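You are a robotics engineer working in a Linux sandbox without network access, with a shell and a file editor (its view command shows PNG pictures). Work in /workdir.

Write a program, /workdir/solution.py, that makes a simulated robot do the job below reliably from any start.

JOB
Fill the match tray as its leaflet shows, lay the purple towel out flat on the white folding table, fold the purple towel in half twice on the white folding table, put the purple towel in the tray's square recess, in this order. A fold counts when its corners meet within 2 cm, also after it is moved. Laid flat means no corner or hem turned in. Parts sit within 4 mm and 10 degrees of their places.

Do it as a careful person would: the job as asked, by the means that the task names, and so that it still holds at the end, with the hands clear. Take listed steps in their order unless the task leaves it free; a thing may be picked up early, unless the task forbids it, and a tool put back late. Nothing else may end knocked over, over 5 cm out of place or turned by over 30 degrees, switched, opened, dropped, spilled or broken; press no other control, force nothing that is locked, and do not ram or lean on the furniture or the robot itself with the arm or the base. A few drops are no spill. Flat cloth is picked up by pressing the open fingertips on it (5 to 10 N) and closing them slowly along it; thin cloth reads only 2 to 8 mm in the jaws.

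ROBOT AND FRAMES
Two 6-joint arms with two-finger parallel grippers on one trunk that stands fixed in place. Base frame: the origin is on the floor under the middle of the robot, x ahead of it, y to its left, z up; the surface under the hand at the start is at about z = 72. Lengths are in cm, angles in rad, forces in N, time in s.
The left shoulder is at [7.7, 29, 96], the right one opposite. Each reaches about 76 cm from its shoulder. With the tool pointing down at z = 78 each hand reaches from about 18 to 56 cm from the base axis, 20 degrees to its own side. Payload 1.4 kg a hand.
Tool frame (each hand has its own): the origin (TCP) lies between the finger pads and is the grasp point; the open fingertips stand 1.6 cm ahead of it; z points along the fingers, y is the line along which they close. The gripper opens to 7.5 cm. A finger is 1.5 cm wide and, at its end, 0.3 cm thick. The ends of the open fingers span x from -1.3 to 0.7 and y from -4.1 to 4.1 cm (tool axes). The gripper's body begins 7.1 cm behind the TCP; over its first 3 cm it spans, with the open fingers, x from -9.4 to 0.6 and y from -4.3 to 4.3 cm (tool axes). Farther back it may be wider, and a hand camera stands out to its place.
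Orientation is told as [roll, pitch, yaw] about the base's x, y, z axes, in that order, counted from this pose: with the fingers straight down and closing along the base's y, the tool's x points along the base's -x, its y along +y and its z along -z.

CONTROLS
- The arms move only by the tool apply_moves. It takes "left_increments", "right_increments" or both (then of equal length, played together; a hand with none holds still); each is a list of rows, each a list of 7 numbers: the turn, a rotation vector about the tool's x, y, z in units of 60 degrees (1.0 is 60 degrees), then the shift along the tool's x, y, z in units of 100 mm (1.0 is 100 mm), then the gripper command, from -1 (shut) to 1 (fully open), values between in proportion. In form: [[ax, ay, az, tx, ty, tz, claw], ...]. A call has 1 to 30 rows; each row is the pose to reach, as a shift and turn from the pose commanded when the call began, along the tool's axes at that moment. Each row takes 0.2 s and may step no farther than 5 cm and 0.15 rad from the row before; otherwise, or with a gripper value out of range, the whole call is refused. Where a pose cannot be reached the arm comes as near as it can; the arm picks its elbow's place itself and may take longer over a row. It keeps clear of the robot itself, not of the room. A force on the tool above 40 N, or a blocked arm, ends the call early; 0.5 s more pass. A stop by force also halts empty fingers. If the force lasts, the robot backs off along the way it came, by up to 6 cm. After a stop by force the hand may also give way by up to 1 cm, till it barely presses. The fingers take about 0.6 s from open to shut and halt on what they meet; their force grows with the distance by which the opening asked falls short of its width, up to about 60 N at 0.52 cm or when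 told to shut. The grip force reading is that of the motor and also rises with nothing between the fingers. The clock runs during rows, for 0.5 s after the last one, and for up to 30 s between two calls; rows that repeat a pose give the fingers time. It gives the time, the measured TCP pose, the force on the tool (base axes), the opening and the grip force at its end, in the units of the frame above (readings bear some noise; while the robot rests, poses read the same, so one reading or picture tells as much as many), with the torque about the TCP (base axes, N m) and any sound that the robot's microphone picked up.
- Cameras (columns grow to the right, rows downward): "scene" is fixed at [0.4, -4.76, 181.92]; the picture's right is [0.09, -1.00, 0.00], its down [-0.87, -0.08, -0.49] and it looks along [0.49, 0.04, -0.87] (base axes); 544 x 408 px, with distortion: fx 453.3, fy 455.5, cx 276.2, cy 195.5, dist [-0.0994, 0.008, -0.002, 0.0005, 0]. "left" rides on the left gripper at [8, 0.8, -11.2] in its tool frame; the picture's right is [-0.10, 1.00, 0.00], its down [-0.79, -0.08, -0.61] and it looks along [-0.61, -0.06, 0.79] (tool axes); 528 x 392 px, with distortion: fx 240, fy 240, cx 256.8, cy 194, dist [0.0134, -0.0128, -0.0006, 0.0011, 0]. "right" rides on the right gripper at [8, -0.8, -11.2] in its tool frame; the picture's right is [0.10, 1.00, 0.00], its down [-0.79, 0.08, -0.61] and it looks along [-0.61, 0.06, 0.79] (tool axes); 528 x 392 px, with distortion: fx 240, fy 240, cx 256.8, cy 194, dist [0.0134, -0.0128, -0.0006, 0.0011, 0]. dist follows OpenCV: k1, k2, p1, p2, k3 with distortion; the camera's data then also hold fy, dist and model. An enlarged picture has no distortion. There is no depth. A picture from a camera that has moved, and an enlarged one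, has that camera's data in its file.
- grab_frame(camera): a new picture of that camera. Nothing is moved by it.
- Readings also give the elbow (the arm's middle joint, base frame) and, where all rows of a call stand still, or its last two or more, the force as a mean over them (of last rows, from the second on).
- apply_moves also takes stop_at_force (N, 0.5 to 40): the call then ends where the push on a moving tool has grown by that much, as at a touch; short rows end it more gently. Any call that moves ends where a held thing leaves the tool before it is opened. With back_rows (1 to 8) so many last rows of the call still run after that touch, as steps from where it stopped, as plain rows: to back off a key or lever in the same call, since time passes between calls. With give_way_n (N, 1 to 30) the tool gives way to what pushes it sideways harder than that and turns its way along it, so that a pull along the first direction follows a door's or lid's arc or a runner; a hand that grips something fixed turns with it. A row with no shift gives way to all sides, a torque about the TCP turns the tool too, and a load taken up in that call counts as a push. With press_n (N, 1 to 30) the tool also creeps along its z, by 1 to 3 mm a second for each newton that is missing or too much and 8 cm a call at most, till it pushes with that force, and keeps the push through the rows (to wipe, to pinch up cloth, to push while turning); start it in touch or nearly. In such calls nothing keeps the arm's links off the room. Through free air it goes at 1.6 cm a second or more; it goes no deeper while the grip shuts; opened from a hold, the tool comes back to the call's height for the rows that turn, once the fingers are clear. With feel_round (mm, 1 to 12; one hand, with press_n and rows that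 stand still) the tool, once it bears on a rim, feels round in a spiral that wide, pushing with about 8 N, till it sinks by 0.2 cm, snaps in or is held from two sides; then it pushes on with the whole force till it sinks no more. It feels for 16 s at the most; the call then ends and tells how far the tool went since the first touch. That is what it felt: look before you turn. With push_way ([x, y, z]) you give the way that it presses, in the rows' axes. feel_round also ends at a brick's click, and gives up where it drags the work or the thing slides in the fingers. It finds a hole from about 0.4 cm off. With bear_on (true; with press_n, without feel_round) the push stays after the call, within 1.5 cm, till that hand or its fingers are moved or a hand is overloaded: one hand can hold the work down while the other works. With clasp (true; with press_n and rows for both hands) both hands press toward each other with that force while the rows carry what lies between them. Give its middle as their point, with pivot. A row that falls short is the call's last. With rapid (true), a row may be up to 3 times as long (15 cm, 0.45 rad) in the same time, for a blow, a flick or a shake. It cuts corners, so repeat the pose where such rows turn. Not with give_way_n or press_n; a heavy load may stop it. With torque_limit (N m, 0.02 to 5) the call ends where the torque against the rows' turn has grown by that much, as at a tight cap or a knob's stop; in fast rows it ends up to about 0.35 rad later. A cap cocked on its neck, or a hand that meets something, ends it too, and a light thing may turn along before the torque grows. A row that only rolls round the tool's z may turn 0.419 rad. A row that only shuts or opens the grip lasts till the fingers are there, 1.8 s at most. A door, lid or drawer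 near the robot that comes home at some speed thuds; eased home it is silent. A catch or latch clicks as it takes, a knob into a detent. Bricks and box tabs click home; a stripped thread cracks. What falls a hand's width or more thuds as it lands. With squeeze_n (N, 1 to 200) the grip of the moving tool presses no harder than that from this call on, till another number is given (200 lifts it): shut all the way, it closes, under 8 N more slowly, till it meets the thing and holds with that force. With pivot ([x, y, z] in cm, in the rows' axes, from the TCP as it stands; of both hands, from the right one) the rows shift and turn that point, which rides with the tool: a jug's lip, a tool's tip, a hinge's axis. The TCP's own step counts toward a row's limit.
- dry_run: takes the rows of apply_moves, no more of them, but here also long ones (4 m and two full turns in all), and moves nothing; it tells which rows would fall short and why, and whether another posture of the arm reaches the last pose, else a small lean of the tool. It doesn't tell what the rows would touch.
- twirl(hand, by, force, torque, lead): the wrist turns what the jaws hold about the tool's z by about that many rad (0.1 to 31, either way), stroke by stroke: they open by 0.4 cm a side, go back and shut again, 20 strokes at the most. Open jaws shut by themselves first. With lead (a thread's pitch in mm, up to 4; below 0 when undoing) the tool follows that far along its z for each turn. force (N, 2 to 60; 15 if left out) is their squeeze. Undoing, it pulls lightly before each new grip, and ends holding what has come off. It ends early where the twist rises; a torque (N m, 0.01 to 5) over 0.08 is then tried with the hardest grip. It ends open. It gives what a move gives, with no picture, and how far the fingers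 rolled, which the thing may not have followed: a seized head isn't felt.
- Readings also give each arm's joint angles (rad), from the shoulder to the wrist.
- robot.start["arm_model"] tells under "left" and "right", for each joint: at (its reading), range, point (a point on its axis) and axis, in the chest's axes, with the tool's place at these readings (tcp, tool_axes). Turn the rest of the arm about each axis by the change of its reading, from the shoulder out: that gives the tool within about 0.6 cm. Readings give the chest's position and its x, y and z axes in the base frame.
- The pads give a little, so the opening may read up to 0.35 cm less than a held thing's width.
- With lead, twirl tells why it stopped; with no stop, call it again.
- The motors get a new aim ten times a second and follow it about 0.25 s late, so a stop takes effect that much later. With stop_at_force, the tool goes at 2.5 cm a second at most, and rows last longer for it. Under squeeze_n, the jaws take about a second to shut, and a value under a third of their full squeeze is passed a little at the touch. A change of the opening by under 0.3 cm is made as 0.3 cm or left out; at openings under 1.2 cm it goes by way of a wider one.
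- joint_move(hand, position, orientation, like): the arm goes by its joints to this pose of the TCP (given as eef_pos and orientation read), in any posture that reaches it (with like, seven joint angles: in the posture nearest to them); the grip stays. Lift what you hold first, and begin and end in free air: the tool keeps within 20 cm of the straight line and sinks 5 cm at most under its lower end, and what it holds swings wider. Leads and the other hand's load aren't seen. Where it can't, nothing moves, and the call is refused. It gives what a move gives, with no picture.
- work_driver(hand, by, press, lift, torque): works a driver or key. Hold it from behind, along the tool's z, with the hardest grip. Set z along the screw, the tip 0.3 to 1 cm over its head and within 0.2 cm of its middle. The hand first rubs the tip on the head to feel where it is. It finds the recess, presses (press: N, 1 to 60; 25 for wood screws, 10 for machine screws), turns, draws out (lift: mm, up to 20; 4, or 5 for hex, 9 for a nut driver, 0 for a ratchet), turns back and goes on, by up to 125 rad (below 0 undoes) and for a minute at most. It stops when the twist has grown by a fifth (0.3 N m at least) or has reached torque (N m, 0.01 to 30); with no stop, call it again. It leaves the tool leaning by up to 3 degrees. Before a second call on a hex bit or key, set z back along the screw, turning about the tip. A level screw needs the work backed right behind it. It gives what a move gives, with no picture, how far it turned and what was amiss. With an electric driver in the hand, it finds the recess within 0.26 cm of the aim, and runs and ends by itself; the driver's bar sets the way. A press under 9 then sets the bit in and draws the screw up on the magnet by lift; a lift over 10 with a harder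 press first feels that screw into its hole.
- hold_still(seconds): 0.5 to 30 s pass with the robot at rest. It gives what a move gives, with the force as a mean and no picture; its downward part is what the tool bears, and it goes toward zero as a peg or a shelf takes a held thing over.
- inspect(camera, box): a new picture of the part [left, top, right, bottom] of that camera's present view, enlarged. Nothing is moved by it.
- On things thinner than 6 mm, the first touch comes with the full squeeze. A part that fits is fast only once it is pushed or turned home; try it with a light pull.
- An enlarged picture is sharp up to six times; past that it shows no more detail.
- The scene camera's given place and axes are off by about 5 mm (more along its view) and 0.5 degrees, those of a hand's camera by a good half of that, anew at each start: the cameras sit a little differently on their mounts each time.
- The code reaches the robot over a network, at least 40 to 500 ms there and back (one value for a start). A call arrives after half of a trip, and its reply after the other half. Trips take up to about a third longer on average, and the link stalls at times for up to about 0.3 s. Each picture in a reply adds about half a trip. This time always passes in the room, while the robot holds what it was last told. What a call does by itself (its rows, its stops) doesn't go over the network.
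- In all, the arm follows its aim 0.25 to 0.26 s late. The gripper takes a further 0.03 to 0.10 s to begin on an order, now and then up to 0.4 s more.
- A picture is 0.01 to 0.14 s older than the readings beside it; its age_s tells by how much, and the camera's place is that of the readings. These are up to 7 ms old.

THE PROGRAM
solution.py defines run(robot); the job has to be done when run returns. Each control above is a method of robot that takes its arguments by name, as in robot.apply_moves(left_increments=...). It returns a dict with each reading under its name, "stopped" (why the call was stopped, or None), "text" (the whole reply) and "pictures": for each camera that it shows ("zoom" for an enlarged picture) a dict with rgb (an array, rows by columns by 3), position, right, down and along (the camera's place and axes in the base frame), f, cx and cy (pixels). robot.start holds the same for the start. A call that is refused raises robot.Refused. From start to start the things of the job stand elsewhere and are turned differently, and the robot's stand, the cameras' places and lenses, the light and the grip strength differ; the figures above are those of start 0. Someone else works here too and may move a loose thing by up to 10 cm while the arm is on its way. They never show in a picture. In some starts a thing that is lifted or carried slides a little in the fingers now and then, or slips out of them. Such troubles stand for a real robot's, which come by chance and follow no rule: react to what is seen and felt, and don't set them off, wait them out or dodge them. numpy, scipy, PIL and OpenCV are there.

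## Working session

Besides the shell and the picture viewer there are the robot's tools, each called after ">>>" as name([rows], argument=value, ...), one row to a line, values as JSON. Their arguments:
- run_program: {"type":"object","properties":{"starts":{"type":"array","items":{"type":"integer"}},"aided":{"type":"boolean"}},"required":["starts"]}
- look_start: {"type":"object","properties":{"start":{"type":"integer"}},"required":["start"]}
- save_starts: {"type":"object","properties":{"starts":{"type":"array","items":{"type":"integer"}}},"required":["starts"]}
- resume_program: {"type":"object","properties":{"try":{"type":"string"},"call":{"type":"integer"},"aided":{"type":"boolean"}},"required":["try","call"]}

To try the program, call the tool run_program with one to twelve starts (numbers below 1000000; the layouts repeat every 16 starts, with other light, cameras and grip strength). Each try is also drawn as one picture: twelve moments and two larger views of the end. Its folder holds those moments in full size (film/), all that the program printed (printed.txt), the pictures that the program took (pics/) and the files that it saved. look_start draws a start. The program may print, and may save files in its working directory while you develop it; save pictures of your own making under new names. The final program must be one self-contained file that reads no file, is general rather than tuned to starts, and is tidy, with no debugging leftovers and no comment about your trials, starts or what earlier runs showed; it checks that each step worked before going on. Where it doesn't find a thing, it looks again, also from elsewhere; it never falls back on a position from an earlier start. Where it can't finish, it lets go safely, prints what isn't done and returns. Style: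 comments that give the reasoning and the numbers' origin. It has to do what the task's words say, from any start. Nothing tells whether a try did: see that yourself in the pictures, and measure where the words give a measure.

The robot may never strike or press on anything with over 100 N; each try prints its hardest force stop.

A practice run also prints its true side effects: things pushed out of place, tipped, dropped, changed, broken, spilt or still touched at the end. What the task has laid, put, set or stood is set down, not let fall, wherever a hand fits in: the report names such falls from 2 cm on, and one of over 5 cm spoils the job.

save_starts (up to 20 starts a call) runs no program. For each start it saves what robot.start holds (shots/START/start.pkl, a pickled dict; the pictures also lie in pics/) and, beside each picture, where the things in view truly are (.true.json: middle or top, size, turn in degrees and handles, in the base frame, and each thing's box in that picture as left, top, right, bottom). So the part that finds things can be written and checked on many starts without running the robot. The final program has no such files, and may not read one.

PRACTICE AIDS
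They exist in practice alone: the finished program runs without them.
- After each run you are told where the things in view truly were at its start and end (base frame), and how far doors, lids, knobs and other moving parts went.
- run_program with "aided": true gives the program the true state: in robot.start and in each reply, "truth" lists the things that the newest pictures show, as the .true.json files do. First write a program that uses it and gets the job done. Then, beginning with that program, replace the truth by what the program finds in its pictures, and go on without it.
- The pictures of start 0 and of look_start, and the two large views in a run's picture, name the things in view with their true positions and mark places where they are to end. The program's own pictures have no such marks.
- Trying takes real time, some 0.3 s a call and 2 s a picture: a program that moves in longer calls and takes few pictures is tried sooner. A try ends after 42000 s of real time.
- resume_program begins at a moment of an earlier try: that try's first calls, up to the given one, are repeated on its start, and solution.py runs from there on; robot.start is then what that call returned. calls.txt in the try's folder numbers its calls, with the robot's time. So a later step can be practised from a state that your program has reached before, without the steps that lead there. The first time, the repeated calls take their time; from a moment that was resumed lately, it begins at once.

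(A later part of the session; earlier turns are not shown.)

```bash
cd /workdir; ls; wc -l src/*.py tmp/hooks.py tmp/e8.py; cat tmp/e8.py tmp/hooks.py src/dev2.py
```

```text
__pycache__
build.sh
pics
runs
shots
solution.py
src
start0
tmp
   226 src/10_base.py
   310 src/20_rig.py
   360 src/30_tray.py
   192 src/40_parts.py
   482 src/50_fill.py
   121 src/60_outline.py
   180 src/70_cloth.py
   329 src/80_towel.py
   111 src/base.py
    46 src/dev.py
    86 src/dev2.py
    29 tmp/hooks.py
    17 tmp/e8.py
  2489 total

def run(robot):
    rig=Rig(robot)
    try:
        table=Table(rig,calibrate(rig))
        try:
            if START in CLOTH_ONLY: table.search(table.parts)
            else: fill_tray(table)
        except Trouble as e: log('FILL FAILED',e);print('fill:',e)
        towel=Towel(table)
        try: towel.work()
        finally:
            rig.park(*rig.arms.values());rig.look(None,table.tray.corners(),4)
        print('ok',spread4())
    except Exception as e:
        log(_tb.format_exc()); print('error',repr(e))
CLOTH_ONLY=(20,28,21)

def tw(): return D.truth.get('purple towel',{})
def own(): return np.array(tw().get('own_corners',np.zeros((4,3))),float)
def tilt_of(R): return round(hand_yaw(R)/DEG),round(math.asin(-R[2,0])/DEG)
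def spread4():
    o=own();return 'maxH %.2f max3 %.2f'%(max(norm((a-b)[:2]) for a in o for b in o),max(norm(a-b) for a in o for b in o))
def _see(r,s):
    c=r.oblong();f=c is not None and Figure(c);o=own()
    return ['folds',s.folds,'area %.0f seen %.2f miss %.2f wavy %.2f'%(r.area,r.seen.mean(),getattr(r,'missing',9),getattr(r,'wavy',9)),f and (np.array(f.depths),np.array(f.widths)),
            'err',f and np.array([np.linalg.norm((o-k)[:,:2],axis=1).min() for k in c]),'\n      TRUE open',tw().get('lies_open'),'top',tw().get('top_z'),o.tolist(),spread4()]
spy(Towel,'see',_see)
spy(Towel,'find_site',lambda r,s:[r.middle,heading(r.ahead)/DEG])
spy(Towel,'plan_spread',lambda r,s,h:[[(len(g.sides),g.point[:2]) for g in h],r and ['cost',round(float(r[0]),1),'way',r[5][0].round(1),[(a.side,tilt_of(r[2][a]),tilt_of(r[4][a])) for a in r[1]]]])
spy(Grasp,'found_by',lambda r,s,rig,arm:[arm.side,s.point,r and r.point-s.point,'to true',r and (lambda d:d[np.linalg.norm(d[:,:2],axis=1).argmin()])(own()-r.point)])
spy(G,'pinch',lambda r,rig,g,ax:[[(a.side,tilt_of(ax[a]),'gap',round(a.gap,2),'tip',tip_of(a),'off',tip_of(a)-r[a].held(ax[a])[0],'F',a.force) for a in r]])
spy(G,'follow',lambda r,rig,curve,rows,start=0,end=1.:[rows,[(a.side[0],tip_of(a),'off',tip_of(a)-s[0],round(a.gap,2)) for a,s in curve(end).items()]])
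spy(Towel,'fold');spy(Towel,'put_down');spy(Towel,'spread')
spy(Towel,'stowed',lambda r,s:[r,'END',s.table.tray.local(own()).round(1).tolist(),spread4(),'top',tw().get('top_z')])
_follow=follow
def follow(rig,curve,rows,start=0.,end=1.):
    _follow(rig,curve,rows,start,end)
    who=_sys._getframe(1).f_code.co_name
    if SHOTS and (who=='stow' or who=='fold' and end==1 or who=='spread' and rows in(18,26)):
        D.tag=who+' %d'%rows
        arms=list(curve(0))
        if who=='stow' or who=='fold': [rig.look(a,[tip_of(a)],8) for a in arms]
        if who!='fold' and rows>10: rig.look(None,[tip_of(a)-8*UP for a in arms],20)
        D.tag='';log('   own',own().tolist(),spread4())
SHOTS=True


# ---- development hooks (logging only)
import pickle as _pk, time as _tm, os as _os, sys as _sys, traceback as _tb
np.set_printoptions(precision=2, suppress=True, linewidth=190)
class D:
    t0=_tm.time(); n=0; truth={}; rig=None; time=0; tag=''; f=None
START=int(_os.getcwd().rsplit('start',1)[-1]) if 'start' in _os.getcwd() else -1
def log(*a):
    if D.f is None: D.f=open('dev.txt','a',buffering=1)
    print('[%6.1f %4d p%d]'%(D.time,_tm.time()-D.t0,D.n),*[round(float(x),3) if isinstance(x,(float,np.floating)) else x for x in a],file=D.f)
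class _Spy:
    def __init__(s,robot):
        s._r=robot; s.start=robot.start; s.Refused=robot.Refused; s._note(robot.start)
    def _note(s,r):
        D.time=r.get('time',D.time)
        for t in r.get('truth') or []: D.truth[t['name']]=t
        if r.get('stopped'): log('STOPPED',r['stopped'])
        D.last=r
        return r
    def __getattr__(s,k):
        f=getattr(s._r,k)
        return lambda **kw: s._note(f(**kw))
_init=Rig.__init__
def _i(self,robot):
    _init(self,_Spy(robot)); D.rig=self
Rig.__init__=_i
_look=Rig.look
def _l(self,arm=None,*a,**k):
    v=_look(self,arm,*a,**k)
    _os.makedirs('v',exist_ok=True)
    white=arm.white if arm else self.white
    d={k:x for k,x in v.__dict__.items() if k not in('rgb','hsv','smooth','hidden')}
    d.update(png=cv2.imencode('.png',np.round(v.rgb*white).astype('u1'))[1],hid=cv2.imencode('.png',v.hidden)[1],white=white,cam=arm.side if arm else 'scene',
             tag=D.tag or _sys._getframe(1).f_code.co_name,truth=dict(D.truth),time=D.time,
             arms={s:dict(read=x.read,offset=x.offset,shift=x.shift,eye=x.eye,eye_axes=x.eye_axes,gap=x.gap,opening=x.opening,force=x.force) for s,x in self.arms.items()})
    _pk.dump(d,open('v/%03d.pkl'%D.n,'wb')); v.number=D.n; D.n+=1
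    return v
Rig.look=_l
NAMES={'white ball':'white match ball','red ball':'red match ball','yellow ball':'yellow match ball','blue chalk':'blue match chalk','green chalk':'green match chalk','timer':'sand shot timer','pick':'capped tip pick','shaper':'round tip shaper'}
def spy(owner,name,fmt=None):
    f=owner[name] if isinstance(owner,dict) else getattr(owner,name)
    def g(*a,**k):
        try: r=f(*a,**k)
        except Exception as e:
            log(name,'RAISED',repr(e)); raise
        try: log(name,*(fmt(r,*a,**k) if fmt else [r]))
        except Exception as e: log(name,'fmt error',repr(e))
        return r
    if isinstance(owner,dict): owner[name]=g
    else: setattr(owner,name,g)
G=globals()
spy(Tray,'fit',lambda r,s,v,*a:['q',r[1],'dc',r[0].c-v.c,'dR',rotvec(r[0].R@v.R.T)/DEG])
spy(G,'fingertips',lambda r,rig,arm:[arm.side,r and (r[2]-r[0].project(r[1])).ravel()/r[0].scale(r[1][0])])
spy(G,'adjust',lambda r,rig,*a:['tray',r.centre,r.yaw/DEG,*[(a.offset/DEG,a.shift,a.eye) for a in rig.arms.values()]])
def _terr(part,c):
    t=D.truth.get(NAMES[part.name]); return None if t is None or c is None else np.array(c)-t['centre']
spy(G,'plan',lambda r,t,p:[p.name,'cost',r[0],r[1].side,'take yaw/tilt',heading(-r[2][:,0])/DEG,math.asin(r[2][2,0]*-1)/DEG,'seat' if r[4] is None else r[4],'put',heading(-r[3][:,0])/DEG,math.asin(r[3][2,0]*-1)/DEG])
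spy(G,'close_look',lambda r,t,a,p:[r,p.centre,'vs truth',_terr(p,p.centre)])
spy(G,'take_part',lambda r,t,a,p,R:[r and r[0],'gap',a.gap])
spy(G,'sight_seat',lambda r,t,a,p,h:['foot off',p.centre-p.height/2*p.axes[:,2]-r[0],'true',_trueoff(p)-p.height/2*(p.axes[:,2]-UP)-1.4*UP,'lean',p.axes[:2,2]/DEG])
spy(G,'seat_in_pocket',lambda r,t,a,p,h,*k:[r,'foot z',(a.pose[0]+a.pose[1]@h[0])[2]-p.height/2-TRAY_TOP,'F',a.force])
_move=Rig.move
def _m(self,paths,*a,**k):
    r=_move(self,paths,*a,**k);f=_sys._getframe(1)
    if f.f_code.co_name=='push':
        L=f.f_back.f_locals;log('      push',np.array([L['low'],L['aside'],UP])@(L['where']()-L['mouth']),'F',np.array([L['low'],L['aside'],UP])@L['arm'].force)
    return r
Rig.move=_m
spy(G,'check_seated',lambda r,t,a,p:[r,'true off',_trueoff(p),D.truth.get(NAMES[p.name],{}).get('tilt')])
spy(Table,'search',lambda r,t,w:[[(p.name,round(p.likeness,2),None if p.centre is None else round(norm(_terr(p,p.centre)[:2]),1) if _terr(p,p.centre) is not None else '?') for p in w]])
def _trueoff(p):
    T=D.truth.get('wooden match tray');t=D.truth.get(NAMES[p.name])
    return None if not(T and t) else np.array(t['centre'])-p.seat(Tray(*T['centre'][:2],(T['yaw']+90)*DEG))
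_play=Rig.play
def _p(self,tracks,touching,options):
    r=_play(self,tracks,touching,options)
    if r: log('PLAY STOP',r,[(a.side,a.pose[0],t[-1][0]) for a,t in tracks.items()])
    return r
Rig.play=_p
_pfit=Part.fit
def _pf(self,view,c,ax,*a):
    r=_pfit(self,view,c,ax,*a)
    if _sys._getframe(1).f_code.co_name not in('pale_sightings','<genexpr>'): log('   pfit',self.name,'q',r[2],'d',r[0]-c)
    return r
Part.fit=_pf
```

```bash
cd /workdir; cat src/10_base.py src/20_rig.py
```

```text
"""Fill the match tray, lay the towel flat, fold it twice and put it in the tray's recess.

Lengths are in cm and angles in rad, in the base frame. The program first calibrates both arms and all three
cameras on the empty tray. After that it finds every thing afresh before it touches it, and looks at the result
of every step.
"""
import copy
import functools
import itertools
import math

import cv2
import numpy as np
from scipy.ndimage import gaussian_filter1d, minimum_filter1d
from scipy.optimize import least_squares
from scipy.spatial.distance import cdist
from scipy.spatial.transform import Rotation

TABLE = 72.0                        # height of the table top, as the task gives it
UP = np.array([0.0, 0.0, 1.0])
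DOWN = np.diag([-1.0, 1.0, -1.0])   # the tool's axes with the fingers straight down
SIDES = ('left', 'right')
DEG = math.pi / 180


class Trouble(Exception):
    """A step did not work out; the text says which."""


# ---------------------------------------------------------------------------------------------------- geometry

def norm(v):
    return float(np.linalg.norm(v))


def unit(v):
    return np.asarray(v, float) / max(norm(v), 1e-9)


def wrap(angle, period=2 * math.pi):
    return (angle + period / 2) % period - period / 2


def rot(vector):
    return cv2.Rodrigues(np.array(vector, float))[0]


def rotvec(matrix):
    return Rotation.from_matrix(matrix).as_rotvec()


def at(point, z):
    """The point moved to the height z."""
    return np.array([point[0], point[1], z], float)


def heading(v):
    return math.atan2(v[1], v[0])


def toward(angle):
    return np.array([math.cos(angle), math.sin(angle), 0.0])


def attitude(yaw, tilt=0.0):
    """Tool axes with the jaws level, the fingers leaning by tilt from straight down toward the heading yaw."""
    return rot([0, 0, yaw]) @ rot([0, -tilt, 0]) @ DOWN


def hand_yaw(R):
    return heading(R[:, 1]) - math.pi / 2


# -------------------------------------------------------------------------------------------------- kinematics
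# The lengths and ranges are those of robot.start["arm_model"], put into closed form: turret, shoulder, elbow,
# wrist pitch, wrist swing and roll. The TCP lies HAND_OFFSET beside the roll axis.

SHOULDER = {'left': np.array([6.0, 30.0, 96.0]), 'right': np.array([6.0, -30.0, 96.0])}
TURRET, UPPER, FORE, FORE_BEND, WRIST, HAND, HAND_OFFSET = 2.0, 26.4, 25.23, 0.2403, 7.4, 16.63, 4.4
LIMITS = np.array([[-2.5, 2.5], [-1.535, 2.059], [0.035, 3.054], [-1.535, 1.535], [-1.535, 1.535], [-2.059, 2.059]])


def solve(side, p, R):
    """The joint angles for a tool pose, and how far the arm is stretched (1 is straight)."""
    x, z = R[:, 0], R[:, 2]
    w = p - HAND_OFFSET * x - HAND * z - SHOULDER[side]
    turret = math.atan2(w[1], w[0])
    c, s = math.cos(turret), math.sin(turret)
    pitch = math.atan2(z[0] * c + z[1] * s, z[2]) % (2 * math.pi)
    swing = math.asin(max(-1.0, min(1.0, z[1] * c - z[0] * s)))
    r = w[0] * c + w[1] * s - TURRET - WRIST * math.sin(pitch)
    h = w[2] - WRIST * math.cos(pitch)
    d = math.hypot(r, h)
    bend = math.acos(max(-1.0, min(1.0, (d * d - UPPER ** 2 - FORE ** 2) / (2 * UPPER * FORE))))
    shoulder = math.atan2(r, h) - math.atan2(FORE * math.sin(bend), UPPER + FORE * math.cos(bend))
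    elbow = bend + FORE_BEND
    axis = np.array([c * math.cos(pitch), s * math.cos(pitch), -math.sin(pitch)])
    roll = math.atan2(-(axis @ R[:, 1]), axis @ x)
    return np.array([turret, shoulder, elbow, wrap(pitch - shoulder - elbow), swing, roll]), d / (UPPER + FORE)


def skeleton(side, q):
    """Shoulder, elbow, wrist, the root of the hand and the TCP as points, and the tool's axes."""
    out = toward(q[0])
    points = [SHOULDER[side] + TURRET * out]
    for length, angle in (UPPER, q[1]), (FORE, q[1] + q[2] - FORE_BEND), (WRIST, q[1] + q[2] + q[3]):
        points.append(points[-1] + length * (out * math.sin(angle) + UP * math.cos(angle)))
    R = rot([0, 0, q[0]]) @ rot([0, q[1] + q[2] + q[3], 0]) @ rot([-q[4], 0, 0]) @ rot([0, 0, q[5]])
    return np.array(points + [points[-1] + HAND * R[:, 2] + HAND_OFFSET * R[:, 0]]), R


def forward(side, q):
    points, R = skeleton(side, q)
    return points[-1], R


def ease(t):
    return 0.3 * t + 0.7 * t * t * (3 - 2 * t)


def glide(start, end, step=3.0, rows=1):
    """Rows (place, axes, opening) along the straight line between two such poses, eased at both ends.

    step is the mean travel in a row of 0.2 s; the ease makes the fastest row 1.35 times as long.
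    """
    turn = rotvec(start[1].T @ end[1])
    n = max(rows, math.ceil(norm(end[0] - start[0]) / step), math.ceil(norm(turn) / min(0.095, step / 15)))
    return [(start[0] + t * (end[0] - start[0]), start[1] @ rot(t * turn), start[2] + t * (end[2] - start[2]))
            for t in ease(np.arange(1, n + 1) / n)]


# ---------------------------------------------------------------------------------------------------- pictures

def table_white(rgb):
    """The colour of the white table in a picture, which is the largest bright grey thing in it."""
    pixels = rgb.reshape(-1, 3).astype(np.float32)
    low, high = pixels.min(1), pixels.max(1)
    return np.median(pixels[(low >= np.percentile(low, 80)) & (high - low < 0.3 * high)], 0)


def sample(image, pixels, outside=0.0):
    """The image's values at pixel positions of any shape."""
    flat = np.asarray(pixels, np.float32).reshape(-1, 2)
    count = len(flat)
    grid = np.resize(flat, (count // 1000 + 1, 1000, 2))    # remap takes no more than 32767 columns
    values = cv2.remap(image, grid[..., 0], grid[..., 1], cv2.INTER_LINEAR, borderValue=(outside,) * 3)
    return values.reshape((-1,) + image.shape[2:])[:count].reshape(np.shape(pixels)[:-1] + image.shape[2:])


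def ramp(values, low, high):
    return np.clip((values - low) / (high - low), 0, 1)


class View:
    """A picture, scaled so that the table is white (1, 1, 1), with the place c and the axes R of its camera."""

    def __init__(self, picture, white):
        self.rgb = picture['rgb'].astype(np.float32) / white
        self.size = np.array(self.rgb.shape[1::-1])
        self.c = np.array(picture['position'], float)
        u, _, v = np.linalg.svd(np.array([picture['right'], picture['down'], picture['along']], float).T)
        self.R = u @ v
        self.f = float(picture['f'])
        self.K = np.array([[self.f, 0, picture['cx']], [0, picture.get('fy', self.f), picture['cy']], [0, 0, 1.0]])
        self.dist = np.array(picture.get('dist', np.zeros(5)), float)
        self.smooth = cv2.GaussianBlur(self.rgb, (0, 0), 0.7)
        self.hsv = cv2.cvtColor(self.smooth, cv2.COLOR_RGB2HSV)
        self.hidden = np.zeros(self.rgb.shape[:2], np.uint8)    # where the robot itself is in the way

    def moved(self, change):
        """The same picture, its camera turned by change[:3] and shifted by change[3:]."""
        other = copy.copy(self)
        other.R, other.c = rot(change[:3]) @ self.R, self.c + change[3:6]
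        return other

    def project(self, points):
        q = (np.asarray(points, float) - self.c) @ self.R
        depth = np.maximum(q[..., 2], 0.5)
        x, y = q[..., 0] / depth, q[..., 1] / depth
        if self.dist.any():
            k1, k2, p1, p2, k3 = self.dist
            r2 = np.minimum(x * x + y * y, 2.2)     # outside the picture the lens polynomial folds back
            g = 1 + r2 * (k1 + r2 * (k2 + r2 * k3))
            x, y = x * g + 2 * p1 * x * y + p2 * (r2 + 2 * x * x), y * g + p1 * (r2 + 2 * y * y) + 2 * p2 * x * y
        return np.stack([self.K[0, 0] * x + self.K[0, 2], self.K[1, 1] * y + self.K[1, 2]], -1)

    def rays(self, pixels):
        pixels = np.asarray(pixels, float)
        flat = cv2.undistortPoints(pixels.reshape(-1, 1, 2).copy(), self.K, self.dist)[:, 0]
        rays = np.c_[flat, np.ones(len(flat))] @ self.R.T
        return (rays / np.linalg.norm(rays, axis=1, keepdims=True)).reshape(pixels.shape[:-1] + (3,))

    def on_plane(self, pixels, z):
        rays = self.rays(pixels)
        return self.c + rays * ((z - self.c[2]) / np.minimum(rays[..., 2], -1e-3))[..., None]

    def shows(self, pixels, margin=3):
        return ((pixels >= margin) & (pixels <= self.size - 1 - margin)).all(-1)

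    def scale(self, point):
        """Pixels per cm at a point."""
        return self.f / max((np.asarray(point) - self.c) @ self.R[:, 2], 1.0)

    def tint(self, hue, spread, saturation, value=0.15):
        """0 to 1 for each pixel: its hue is within spread of hue (degrees), and it is that vivid and bright."""
        h, s, v = cv2.split(self.hsv)
        return (ramp(abs(wrap(h - hue, 360)), spread + 2, spread - 2) * ramp(s, saturation - 0.06, saturation + 0.06)
                * ramp(v, value - 0.04, value + 0.04)).astype(np.float32)


class Chart:
    """A square grid on a level plane, to look at pictures from straight above. Rows go along x, columns along y."""

    def __init__(self, low, high, cell):
        self.low, self.cell = np.array(low[:2], float), cell
        axes = [np.arange(low[i], high[i], cell) for i in (0, 1)]
        self.xy = np.stack(np.meshgrid(*axes, indexing='ij'), -1)

    def draw(self, view, image, z, outside=0.0):
        return sample(image, view.project(np.dstack([self.xy, np.full(self.xy.shape[:2], z)])), outside)

    def pixels(self, points):
        return ((np.asarray(points)[..., :2] - self.low) / self.cell)[..., ::-1]

    def places(self, pixels):
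        return np.asarray(pixels, float)[..., ::-1] * self.cell + self.low


# ------------------------------------------------------------------------------------------------------ the rig

OPEN = 7.5
# Friction holds a joint until its command leads the reading by this much, going down and going up
# (measured with small steps of each joint; the values are kept up to date as the arm moves).
DEAD_BAND = np.array([[-4.5, -16.0, -9.0, -9.0, -9.0, -6.0], [4.5, 11.5, 7.0, 8.0, 9.0, 6.0]]) / 1000
STIFFNESS = np.array([60.0, 61.0, 60.0, 19.0, 19.0, 19.0])     # N m per rad of lead, from pressing on the table
# The outline of an open finger in the tool's axes, measured on enlarged side views of the gripper:
# z, the least and the greatest x, and the thickness there.
FINGER = np.array([[1.6, -0.45, 0.65, 0.3], [-1.0, -2.9, 0.7, 0.8], [-3.0, -4.8, 0.75, 1.5], [-4.2, -6.3, 0.8, 1.9],
                   [-5.3, -9.5, 0.8, 2.2], [-6.3, -9.5, 0.8, 2.3]])
TIP = FINGER[0, 0]


def finger_corners(opening, sign):
    return np.array([[x, sign * (opening / 2 + y), z] for z, x0, x1, thick in FINGER for x in (x0, x1)
                     for y in (0, thick)])


class Arm:
    """One arm. Its poses are true ones: the readings plus the joint offsets and the shift found by calibration."""

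    def __init__(self, side, start):
        self.side = side
        self.offset, self.shift = np.zeros(6), np.zeros(3)
        self.band = DEAD_BAND.copy()
        self.opening = OPEN
        self.take(start)
        self.first_read = self.read
        self.picture = start['pictures'][side]
        self.white = table_white(self.picture['rgb'])
        view = View(self.picture, self.white)
        p, R = self.command = forward(side, self.read)
        self.eye, self.eye_axes = (view.c - p) @ R, R.T @ view.R
        self.command_known = False

    def take(self, reply):
        """Keeps a reply's readings. The tool's pose has more digits than the joint angles, so they come from it."""
        R = Rotation.from_euler('xyz', reply[self.side + '_orientation']).as_matrix() @ DOWN
        self.read = solve(self.side, np.array(reply[self.side + '_eef_pos'], float), R)[0]
        self.gap = float(reply[self.side + '_finger_gap'])
        self.force = np.array(reply.get(self.side + '_mean force', reply[self.side + '_ft_force']), float)

    def pose_at(self, read):
        p, R = forward(self.side, read + self.offset)
        return p + self.shift, R

    def joints(self, p, R):
        """What the joints read at a true pose, and how far the arm is stretched there."""
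        q, stretch = solve(self.side, p - self.shift, R)
        return q - self.offset, stretch

    @property
    def pose(self):
        return (*self.pose_at(self.read), self.opening)

    def slack(self, p, R):
        """How far (rad) a pose is from the nearest joint limit or from the straight arm; below 0 it is out of reach."""
        q, stretch = self.joints(p, R)
        return min((q - LIMITS[:, 0]).min(), (LIMITS[:, 1] - q).min(), (0.995 - stretch) * 8)

    def eased(self, p, R):
        """The axes R, with the fingers leaning outward as much more as the wrist's range and the arm's length need."""
        for _ in range(25):
            q, stretch = self.joints(p, R)
            excess = max((q[3] - LIMITS[3, 1] + 0.03) / 3, (stretch - 0.993) * 2)
            if excess < 3e-4:
                break
            R = rot(min(excess, 0.1) * toward(q[0] - math.pi / 2)) @ R
        return R

    def pushing(self, p, R, force):
        """The pose to ask for so that the tool, stopped at (p, R), pushes with this force. The joints are springs."""
        q = self.joints(p, R)[0]
        levers = np.array([self.pose_at(q + 1e-4 * joint)[0] - self.pose_at(q)[0] for joint in np.eye(6)]) / 1e-2
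        return self.pose_at(q + levers @ force / STIFFNESS)

    def path(self, *stops, step=3.0, rows=1):
        """Rows from the present pose through the stops, each (place, axes) or (place, axes, opening)."""
        result = [self.pose]
        for stop in stops:
            result += glide(result[-1], (np.asarray(stop[0], float), *stop[1:], result[-1][2])[:3], step, rows)
        return result[1:]

    def swing(self, p, R, opening=None, start=None):
        """Rows to a pose with all joints turning evenly, for long ways through free air."""
        start = start or self.pose
        q0, q1 = (self.joints(place, self.eased(place, axes))[0] for place, axes in (start[:2], (p, R)))
        coarse = [self.pose_at(q0 + t * (q1 - q0)) for t in np.linspace(0, 1, 7)]
        n = math.ceil(sum(max(norm(b[0] - a[0]) / 3.4, norm(rotvec(a[1].T @ b[1])) / 0.1)
                          for a, b in zip(coarse, coarse[1:]))) + 1
        poses = [self.pose_at(q0 + ease(t) * (q1 - q0)) for t in np.arange(1, n + 1) / n]
        floor = min(start[0][2], p[2])
        return [(at(place, max(place[2], floor)), axes, start[2] if opening is None else opening) for place, axes in poses]

    def commands(self, rows):
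        """The poses to command for these rows: each joint leads by its dead band in the way that it turns."""
        low, high = self.band
        lead = np.clip(solve(self.side, *self.command)[0] - self.read, low, high)
        before, result = self.read, []
        for p, R, opening in rows:
            q = self.joints(p, self.eased(p, R))[0]
            lead = np.clip(lead + (q - before) / 0.003 * (high - low), low, high)
            result.append((*forward(self.side, np.clip(q + lead, *(0.995 * LIMITS.T))), opening))
            before = q
        return result

    def learn(self, before):
        """After a free move, what a joint still lags behind its command is the edge of its dead band."""
        lead = solve(self.side, *self.command)[0] - self.read
        for j, moved in enumerate(self.read - before):
            edge = int(moved > 0)
            if 0.003 < abs(moved) < 0.12 and abs(lead[j] - self.band[edge, j]) < 0.008:
                self.band[edge, j] += 0.35 * (lead[j] - self.band[edge, j])

    def camera(self, p, R, view=None):
        """A view (by default a blank one) with its camera where it is when the tool has this pose."""
        view = copy.copy(view or View(self.picture, self.white))
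        view.c, view.R = p + R @ self.eye, R @ self.eye_axes
        return view

    def finger_mask(self, view, grow=0.15):
        """Where the fingers and the gripper's body cover a picture of this hand, with a margin of grow cm."""
        mask = np.zeros(view.rgb.shape[:2], np.uint8)
        local = self.camera(np.zeros(3), np.eye(3), view)
        body = np.array(list(itertools.product((-9.5, 0.9), (-6.5, 6.5), (-6.0, -9.0))))
        pieces = [finger_corners(self.gap, sign)[i:i + 8] for sign in (-1, 1) for i in range(0, 20, 4)]
        for corners in pieces + [body]:
            cv2.fillConvexPoly(mask, cv2.convexHull(np.round(local.project(corners)).astype(np.int32)), 1)
        size = 2 * round(grow * local.scale(np.zeros(3))) + 1
        return cv2.dilate(mask, np.ones((size, size), np.uint8))


class Rig:
    """The robot: two arms and three cameras."""

    def __init__(self, robot):
        self.robot = robot
        self.arms = {side: Arm(side, robot.start) for side in SIDES}
        picture = robot.start['pictures']['scene']
        self.white = table_white(picture['rgb'])
        self.scene = View(picture, self.white)

    def take(self, reply):
        for arm in self.arms.values():
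            arm.take(reply)
        return reply

    def move(self, paths, touching=False, **options):
        """Plays the rows of one or both arms, {arm: rows}. Returns why it stopped early, or None."""
        count = max(len(rows) for rows in paths.values())
        tracks = {arm: [(*arm.command, arm.opening)] + arm.commands(rows + rows[-1:] * (count - len(rows)))
                  for arm, rows in paths.items()}
        i = 1
        while i < len(next(iter(tracks.values()))):
            # The lead can make a row longer than the 5 cm and 0.15 rad allowed; such rows are halved.
            if any(norm(t[i][0] - t[i - 1][0]) > 4.9 or norm(rotvec(t[i][1].T @ t[i - 1][1])) > 0.135
                   for t in tracks.values()):
                for track in tracks.values():
                    track.insert(i, halfway(track[i - 1], track[i]))
            else:
                i += 1
        before = {arm: arm.read for arm in paths}
        done = 1
        while done < i:
            # A call ends after 30 rows, or at 1.4 rad from its start, where turn vectors begin to overstate a step.
            end = done + 1
            while end < min(i, done + 30) and all(norm(rotvec(t[done - 1][1].T @ t[end][1])) < 1.4
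                                                  for t in tracks.values()):
                end += 1
            stopped = self.play({arm: track[done:end] for arm, track in tracks.items()}, touching, options)
            if stopped:
                return stopped
            done = end
        if not touching:
            for arm in paths:
                arm.learn(before[arm])
        return None

    def play(self, tracks, touching, options):
        for arm, track in tracks.items():
            p0, R0 = arm.command
            options = {**options, arm.side + '_increments': [
                [*map(float, rotvec(R0.T @ R) / (60 * DEG)), *map(float, (p - p0) @ R0 / 10),
                 float(np.clip(2 * opening / OPEN - 1, -1, 1))] for p, R, opening in track]}
        stopped = self.take(self.robot.apply_moves(**options))['stopped']
        for arm, track in tracks.items():
            arm.command, arm.opening = track[-1][:2], track[-1][2]
            if not touching and abs(solve(arm.side, *arm.command)[0] - arm.read).max() > 0.08:
                stopped = stopped or 'fell short'
        for arm in tracks:
            if stopped:
                # The robot has changed the commanded pose by itself; it lies near the reading.
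                arm.command, arm.command_known = forward(arm.side, arm.read + arm.band.mean(0)), False
        return stopped

    def renew(self, arm):
        """Makes the commanded pose known exactly, by commanding the present one outright. For free air only."""
        if not arm.command_known:
            p, R = forward(arm.side, arm.read)
            angles = Rotation.from_matrix(R @ DOWN).as_euler('xyz')
            try:
                self.take(self.robot.joint_move(hand=arm.side, position=p.tolist(), orientation=angles.tolist()))
            except self.robot.Refused:
                return
            arm.command, arm.command_known = (p, R), True

    def settle(self, arm, p, R, within=0.15, tries=2):
        """Trims the last millimetres that friction has left."""
        for _ in range(tries):
            now = arm.pose
            if norm(now[0] - p) < within and norm(rotvec(now[1].T @ R)) < 0.02:
                break
            self.move({arm: arm.path((p, R), step=0.6, rows=2)})

    def look(self, arm=None, around=None, margin=0.0):
        """A new picture of a hand's camera, or of the scene camera; enlarged around some points if they are given."""
        name = arm.side if arm else 'scene'
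        whole = arm.camera(*arm.pose[:2]) if arm else self.scene
        box = None
        if around is not None:
            pixels = np.clip(whole.project(np.reshape(around, (-1, 3))), 0, whole.size)
            grow = margin * whole.scale(np.reshape(around, (-1, 3)).mean(0))
            # Enlarging adds detail up to six times; the box gets the picture's own shape and stays inside it.
            half = max(((np.ptp(pixels, axis=0) / 2 + grow) / whole.size).max(), 0.5 / 6) * whole.size
            if half[0] < 0.42 * whole.size[0]:
                middle = np.clip((pixels.min(0) + pixels.max(0)) / 2, half, whole.size - half)
                box = [int(round(value)) for value in (*(middle - half), *(middle + half))]
        if box:
            picture = self.robot.inspect(camera=name, box=box)['pictures']['zoom']
        else:
            picture = self.robot.grab_frame(camera=name)['pictures'][name]
        view = View(picture, arm.white if arm else self.white)
        view.c, view.R = whole.c, whole.R
        view.hidden = arm.finger_mask(view) if arm else self.arms_mask(view)
        return view

    def arms_mask(self, view, postures=None):
        """Where the arms cover a scene picture, drawn as rows of balls that hold links, motors and hand cameras."""
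        mask = np.zeros(view.rgb.shape[:2], np.uint8)
        for arm, read in (postures or {arm: arm.read for arm in self.arms.values()}).items():
            points, R = skeleton(arm.side, read + arm.offset)
            points += arm.shift
            tcp = points[-1]
            links = [(points[0] - 10 * UP, points[0], 4.5), (points[0], points[1], 5.0), (points[1], points[2], 6.0),
                     (points[2], points[3], 6.0), (points[3], tcp + R @ [-4.4, 0, -8], 4.0),
                     (tcp + R @ [-4.4, 0, -5], tcp + R @ [-4.4, 0, -8], 7.0), (tcp + R @ [0, 4, 1], tcp + R @ [0, -4, 1], 1.5),
                     (tcp + R @ [-4.4, 0, -12.5], tcp + R @ [8.8, 0, -12.1], 2.0)]
            for a, b, radius in links:
                beads = np.linspace(a, b, 2 + int(2 * norm(b - a) / radius))
                for bead, pixel in zip(beads, np.clip(view.project(beads), -9000, 9000).astype(int).tolist()):
                    if unit(bead - view.c) @ view.R[:, 2] > 0.4:
                        cv2.circle(mask, pixel, int(min(radius * view.scale(bead), 2000)) + 1, 1, -1)
        return mask

    def park(self, *arms, clear=None):
        """Swings arms out to their own sides; given points, to where they hide the least of the ground between them."""
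        paths = {}
        for arm in arms:
            yaws = np.array([70, 40, 5, 120] if clear is not None else [70]) * DEG * (1 if arm.side == 'left' else -1)
            poses = [(at(SHOULDER[arm.side] + 26 * toward(yaw), 97.0), attitude(yaw, 10 * DEG)) for yaw in yaws]
            if clear is not None:
                ground = np.zeros(self.scene.rgb.shape[:2], np.uint8)
                cv2.fillConvexPoly(ground, cv2.convexHull(self.scene.project(clear).astype(np.int32)), 1)
                poses.sort(key=lambda pose: round(
                    20 * (ground & self.arms_mask(self.scene, {arm: arm.joints(*pose)[0]})).sum()
                    / max(ground.sum(), 1)))
            if norm(poses[0][0] - arm.pose[0]) > 2:
                paths[arm] = self.over(arm, *poses[0])
        if paths:
            self.move(paths)

    def over(self, arm, p, R, opening=None, height=85.0):
        """Rows that rise to a height above everything on the table, swing across and come straight down to a pose."""
        def aloft(place, axes):
            stops = [place + max(0.0, height - place[2]) * way_up(axes)]
            if stops[0][0] < 32 and stops[0][2] < 92:
                stops.append(np.array([32, *stops[0][1:]]))     # the hand turns only where it can't meet the shelf
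            return stops

        start, p = arm.pose, np.asarray(p, float)
        if norm((p - start[0])[:2]) < 3 and norm(rotvec(R.T @ start[1])) < 0.2:
            return arm.path((p, R, start[2] if opening is None else opening))
        rows = arm.path(*[(stop, start[1]) for stop in aloft(*start[:2]) if norm(stop - start[0]) > 1])
        *down, top = [p] + [stop for stop in aloft(p, R) if norm(stop - p) > 0.5]
        rows += arm.swing(top, R, opening, rows[-1] if rows else None)
        for stop in reversed(down):
            rows += glide(rows[-1], (stop, R, rows[-1][2]), 2.5, 2)
        return rows

    def go(self, arm, p, R, opening=None, height=85.0):
        """Takes one arm to a pose by way of free air, after parking the other one."""
        self.park(*(other for other in self.arms.values() if other is not arm))
        self.renew(arm)
        return self.move({arm: self.over(arm, p, R, opening, height)})

    def grip(self, openings, rows=1, **options):
        """Moves only the fingers, {arm: opening}."""
        return self.play({arm: [(*arm.command, opening)] * rows for arm, opening in openings.items()}, True, options)


def way_up(R):
    """The step for each cm of rise: straight up, but out from under the shelf if the fingers lean toward the robot."""
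    return np.array([max(0.0, R[0, 2] / R[2, 2]), 0.0, 1.0])


def halfway(a, b):
    return (a[0] + b[0]) / 2, a[1] @ rot(rotvec(a[1].T @ b[1]) / 2), b[2]
```

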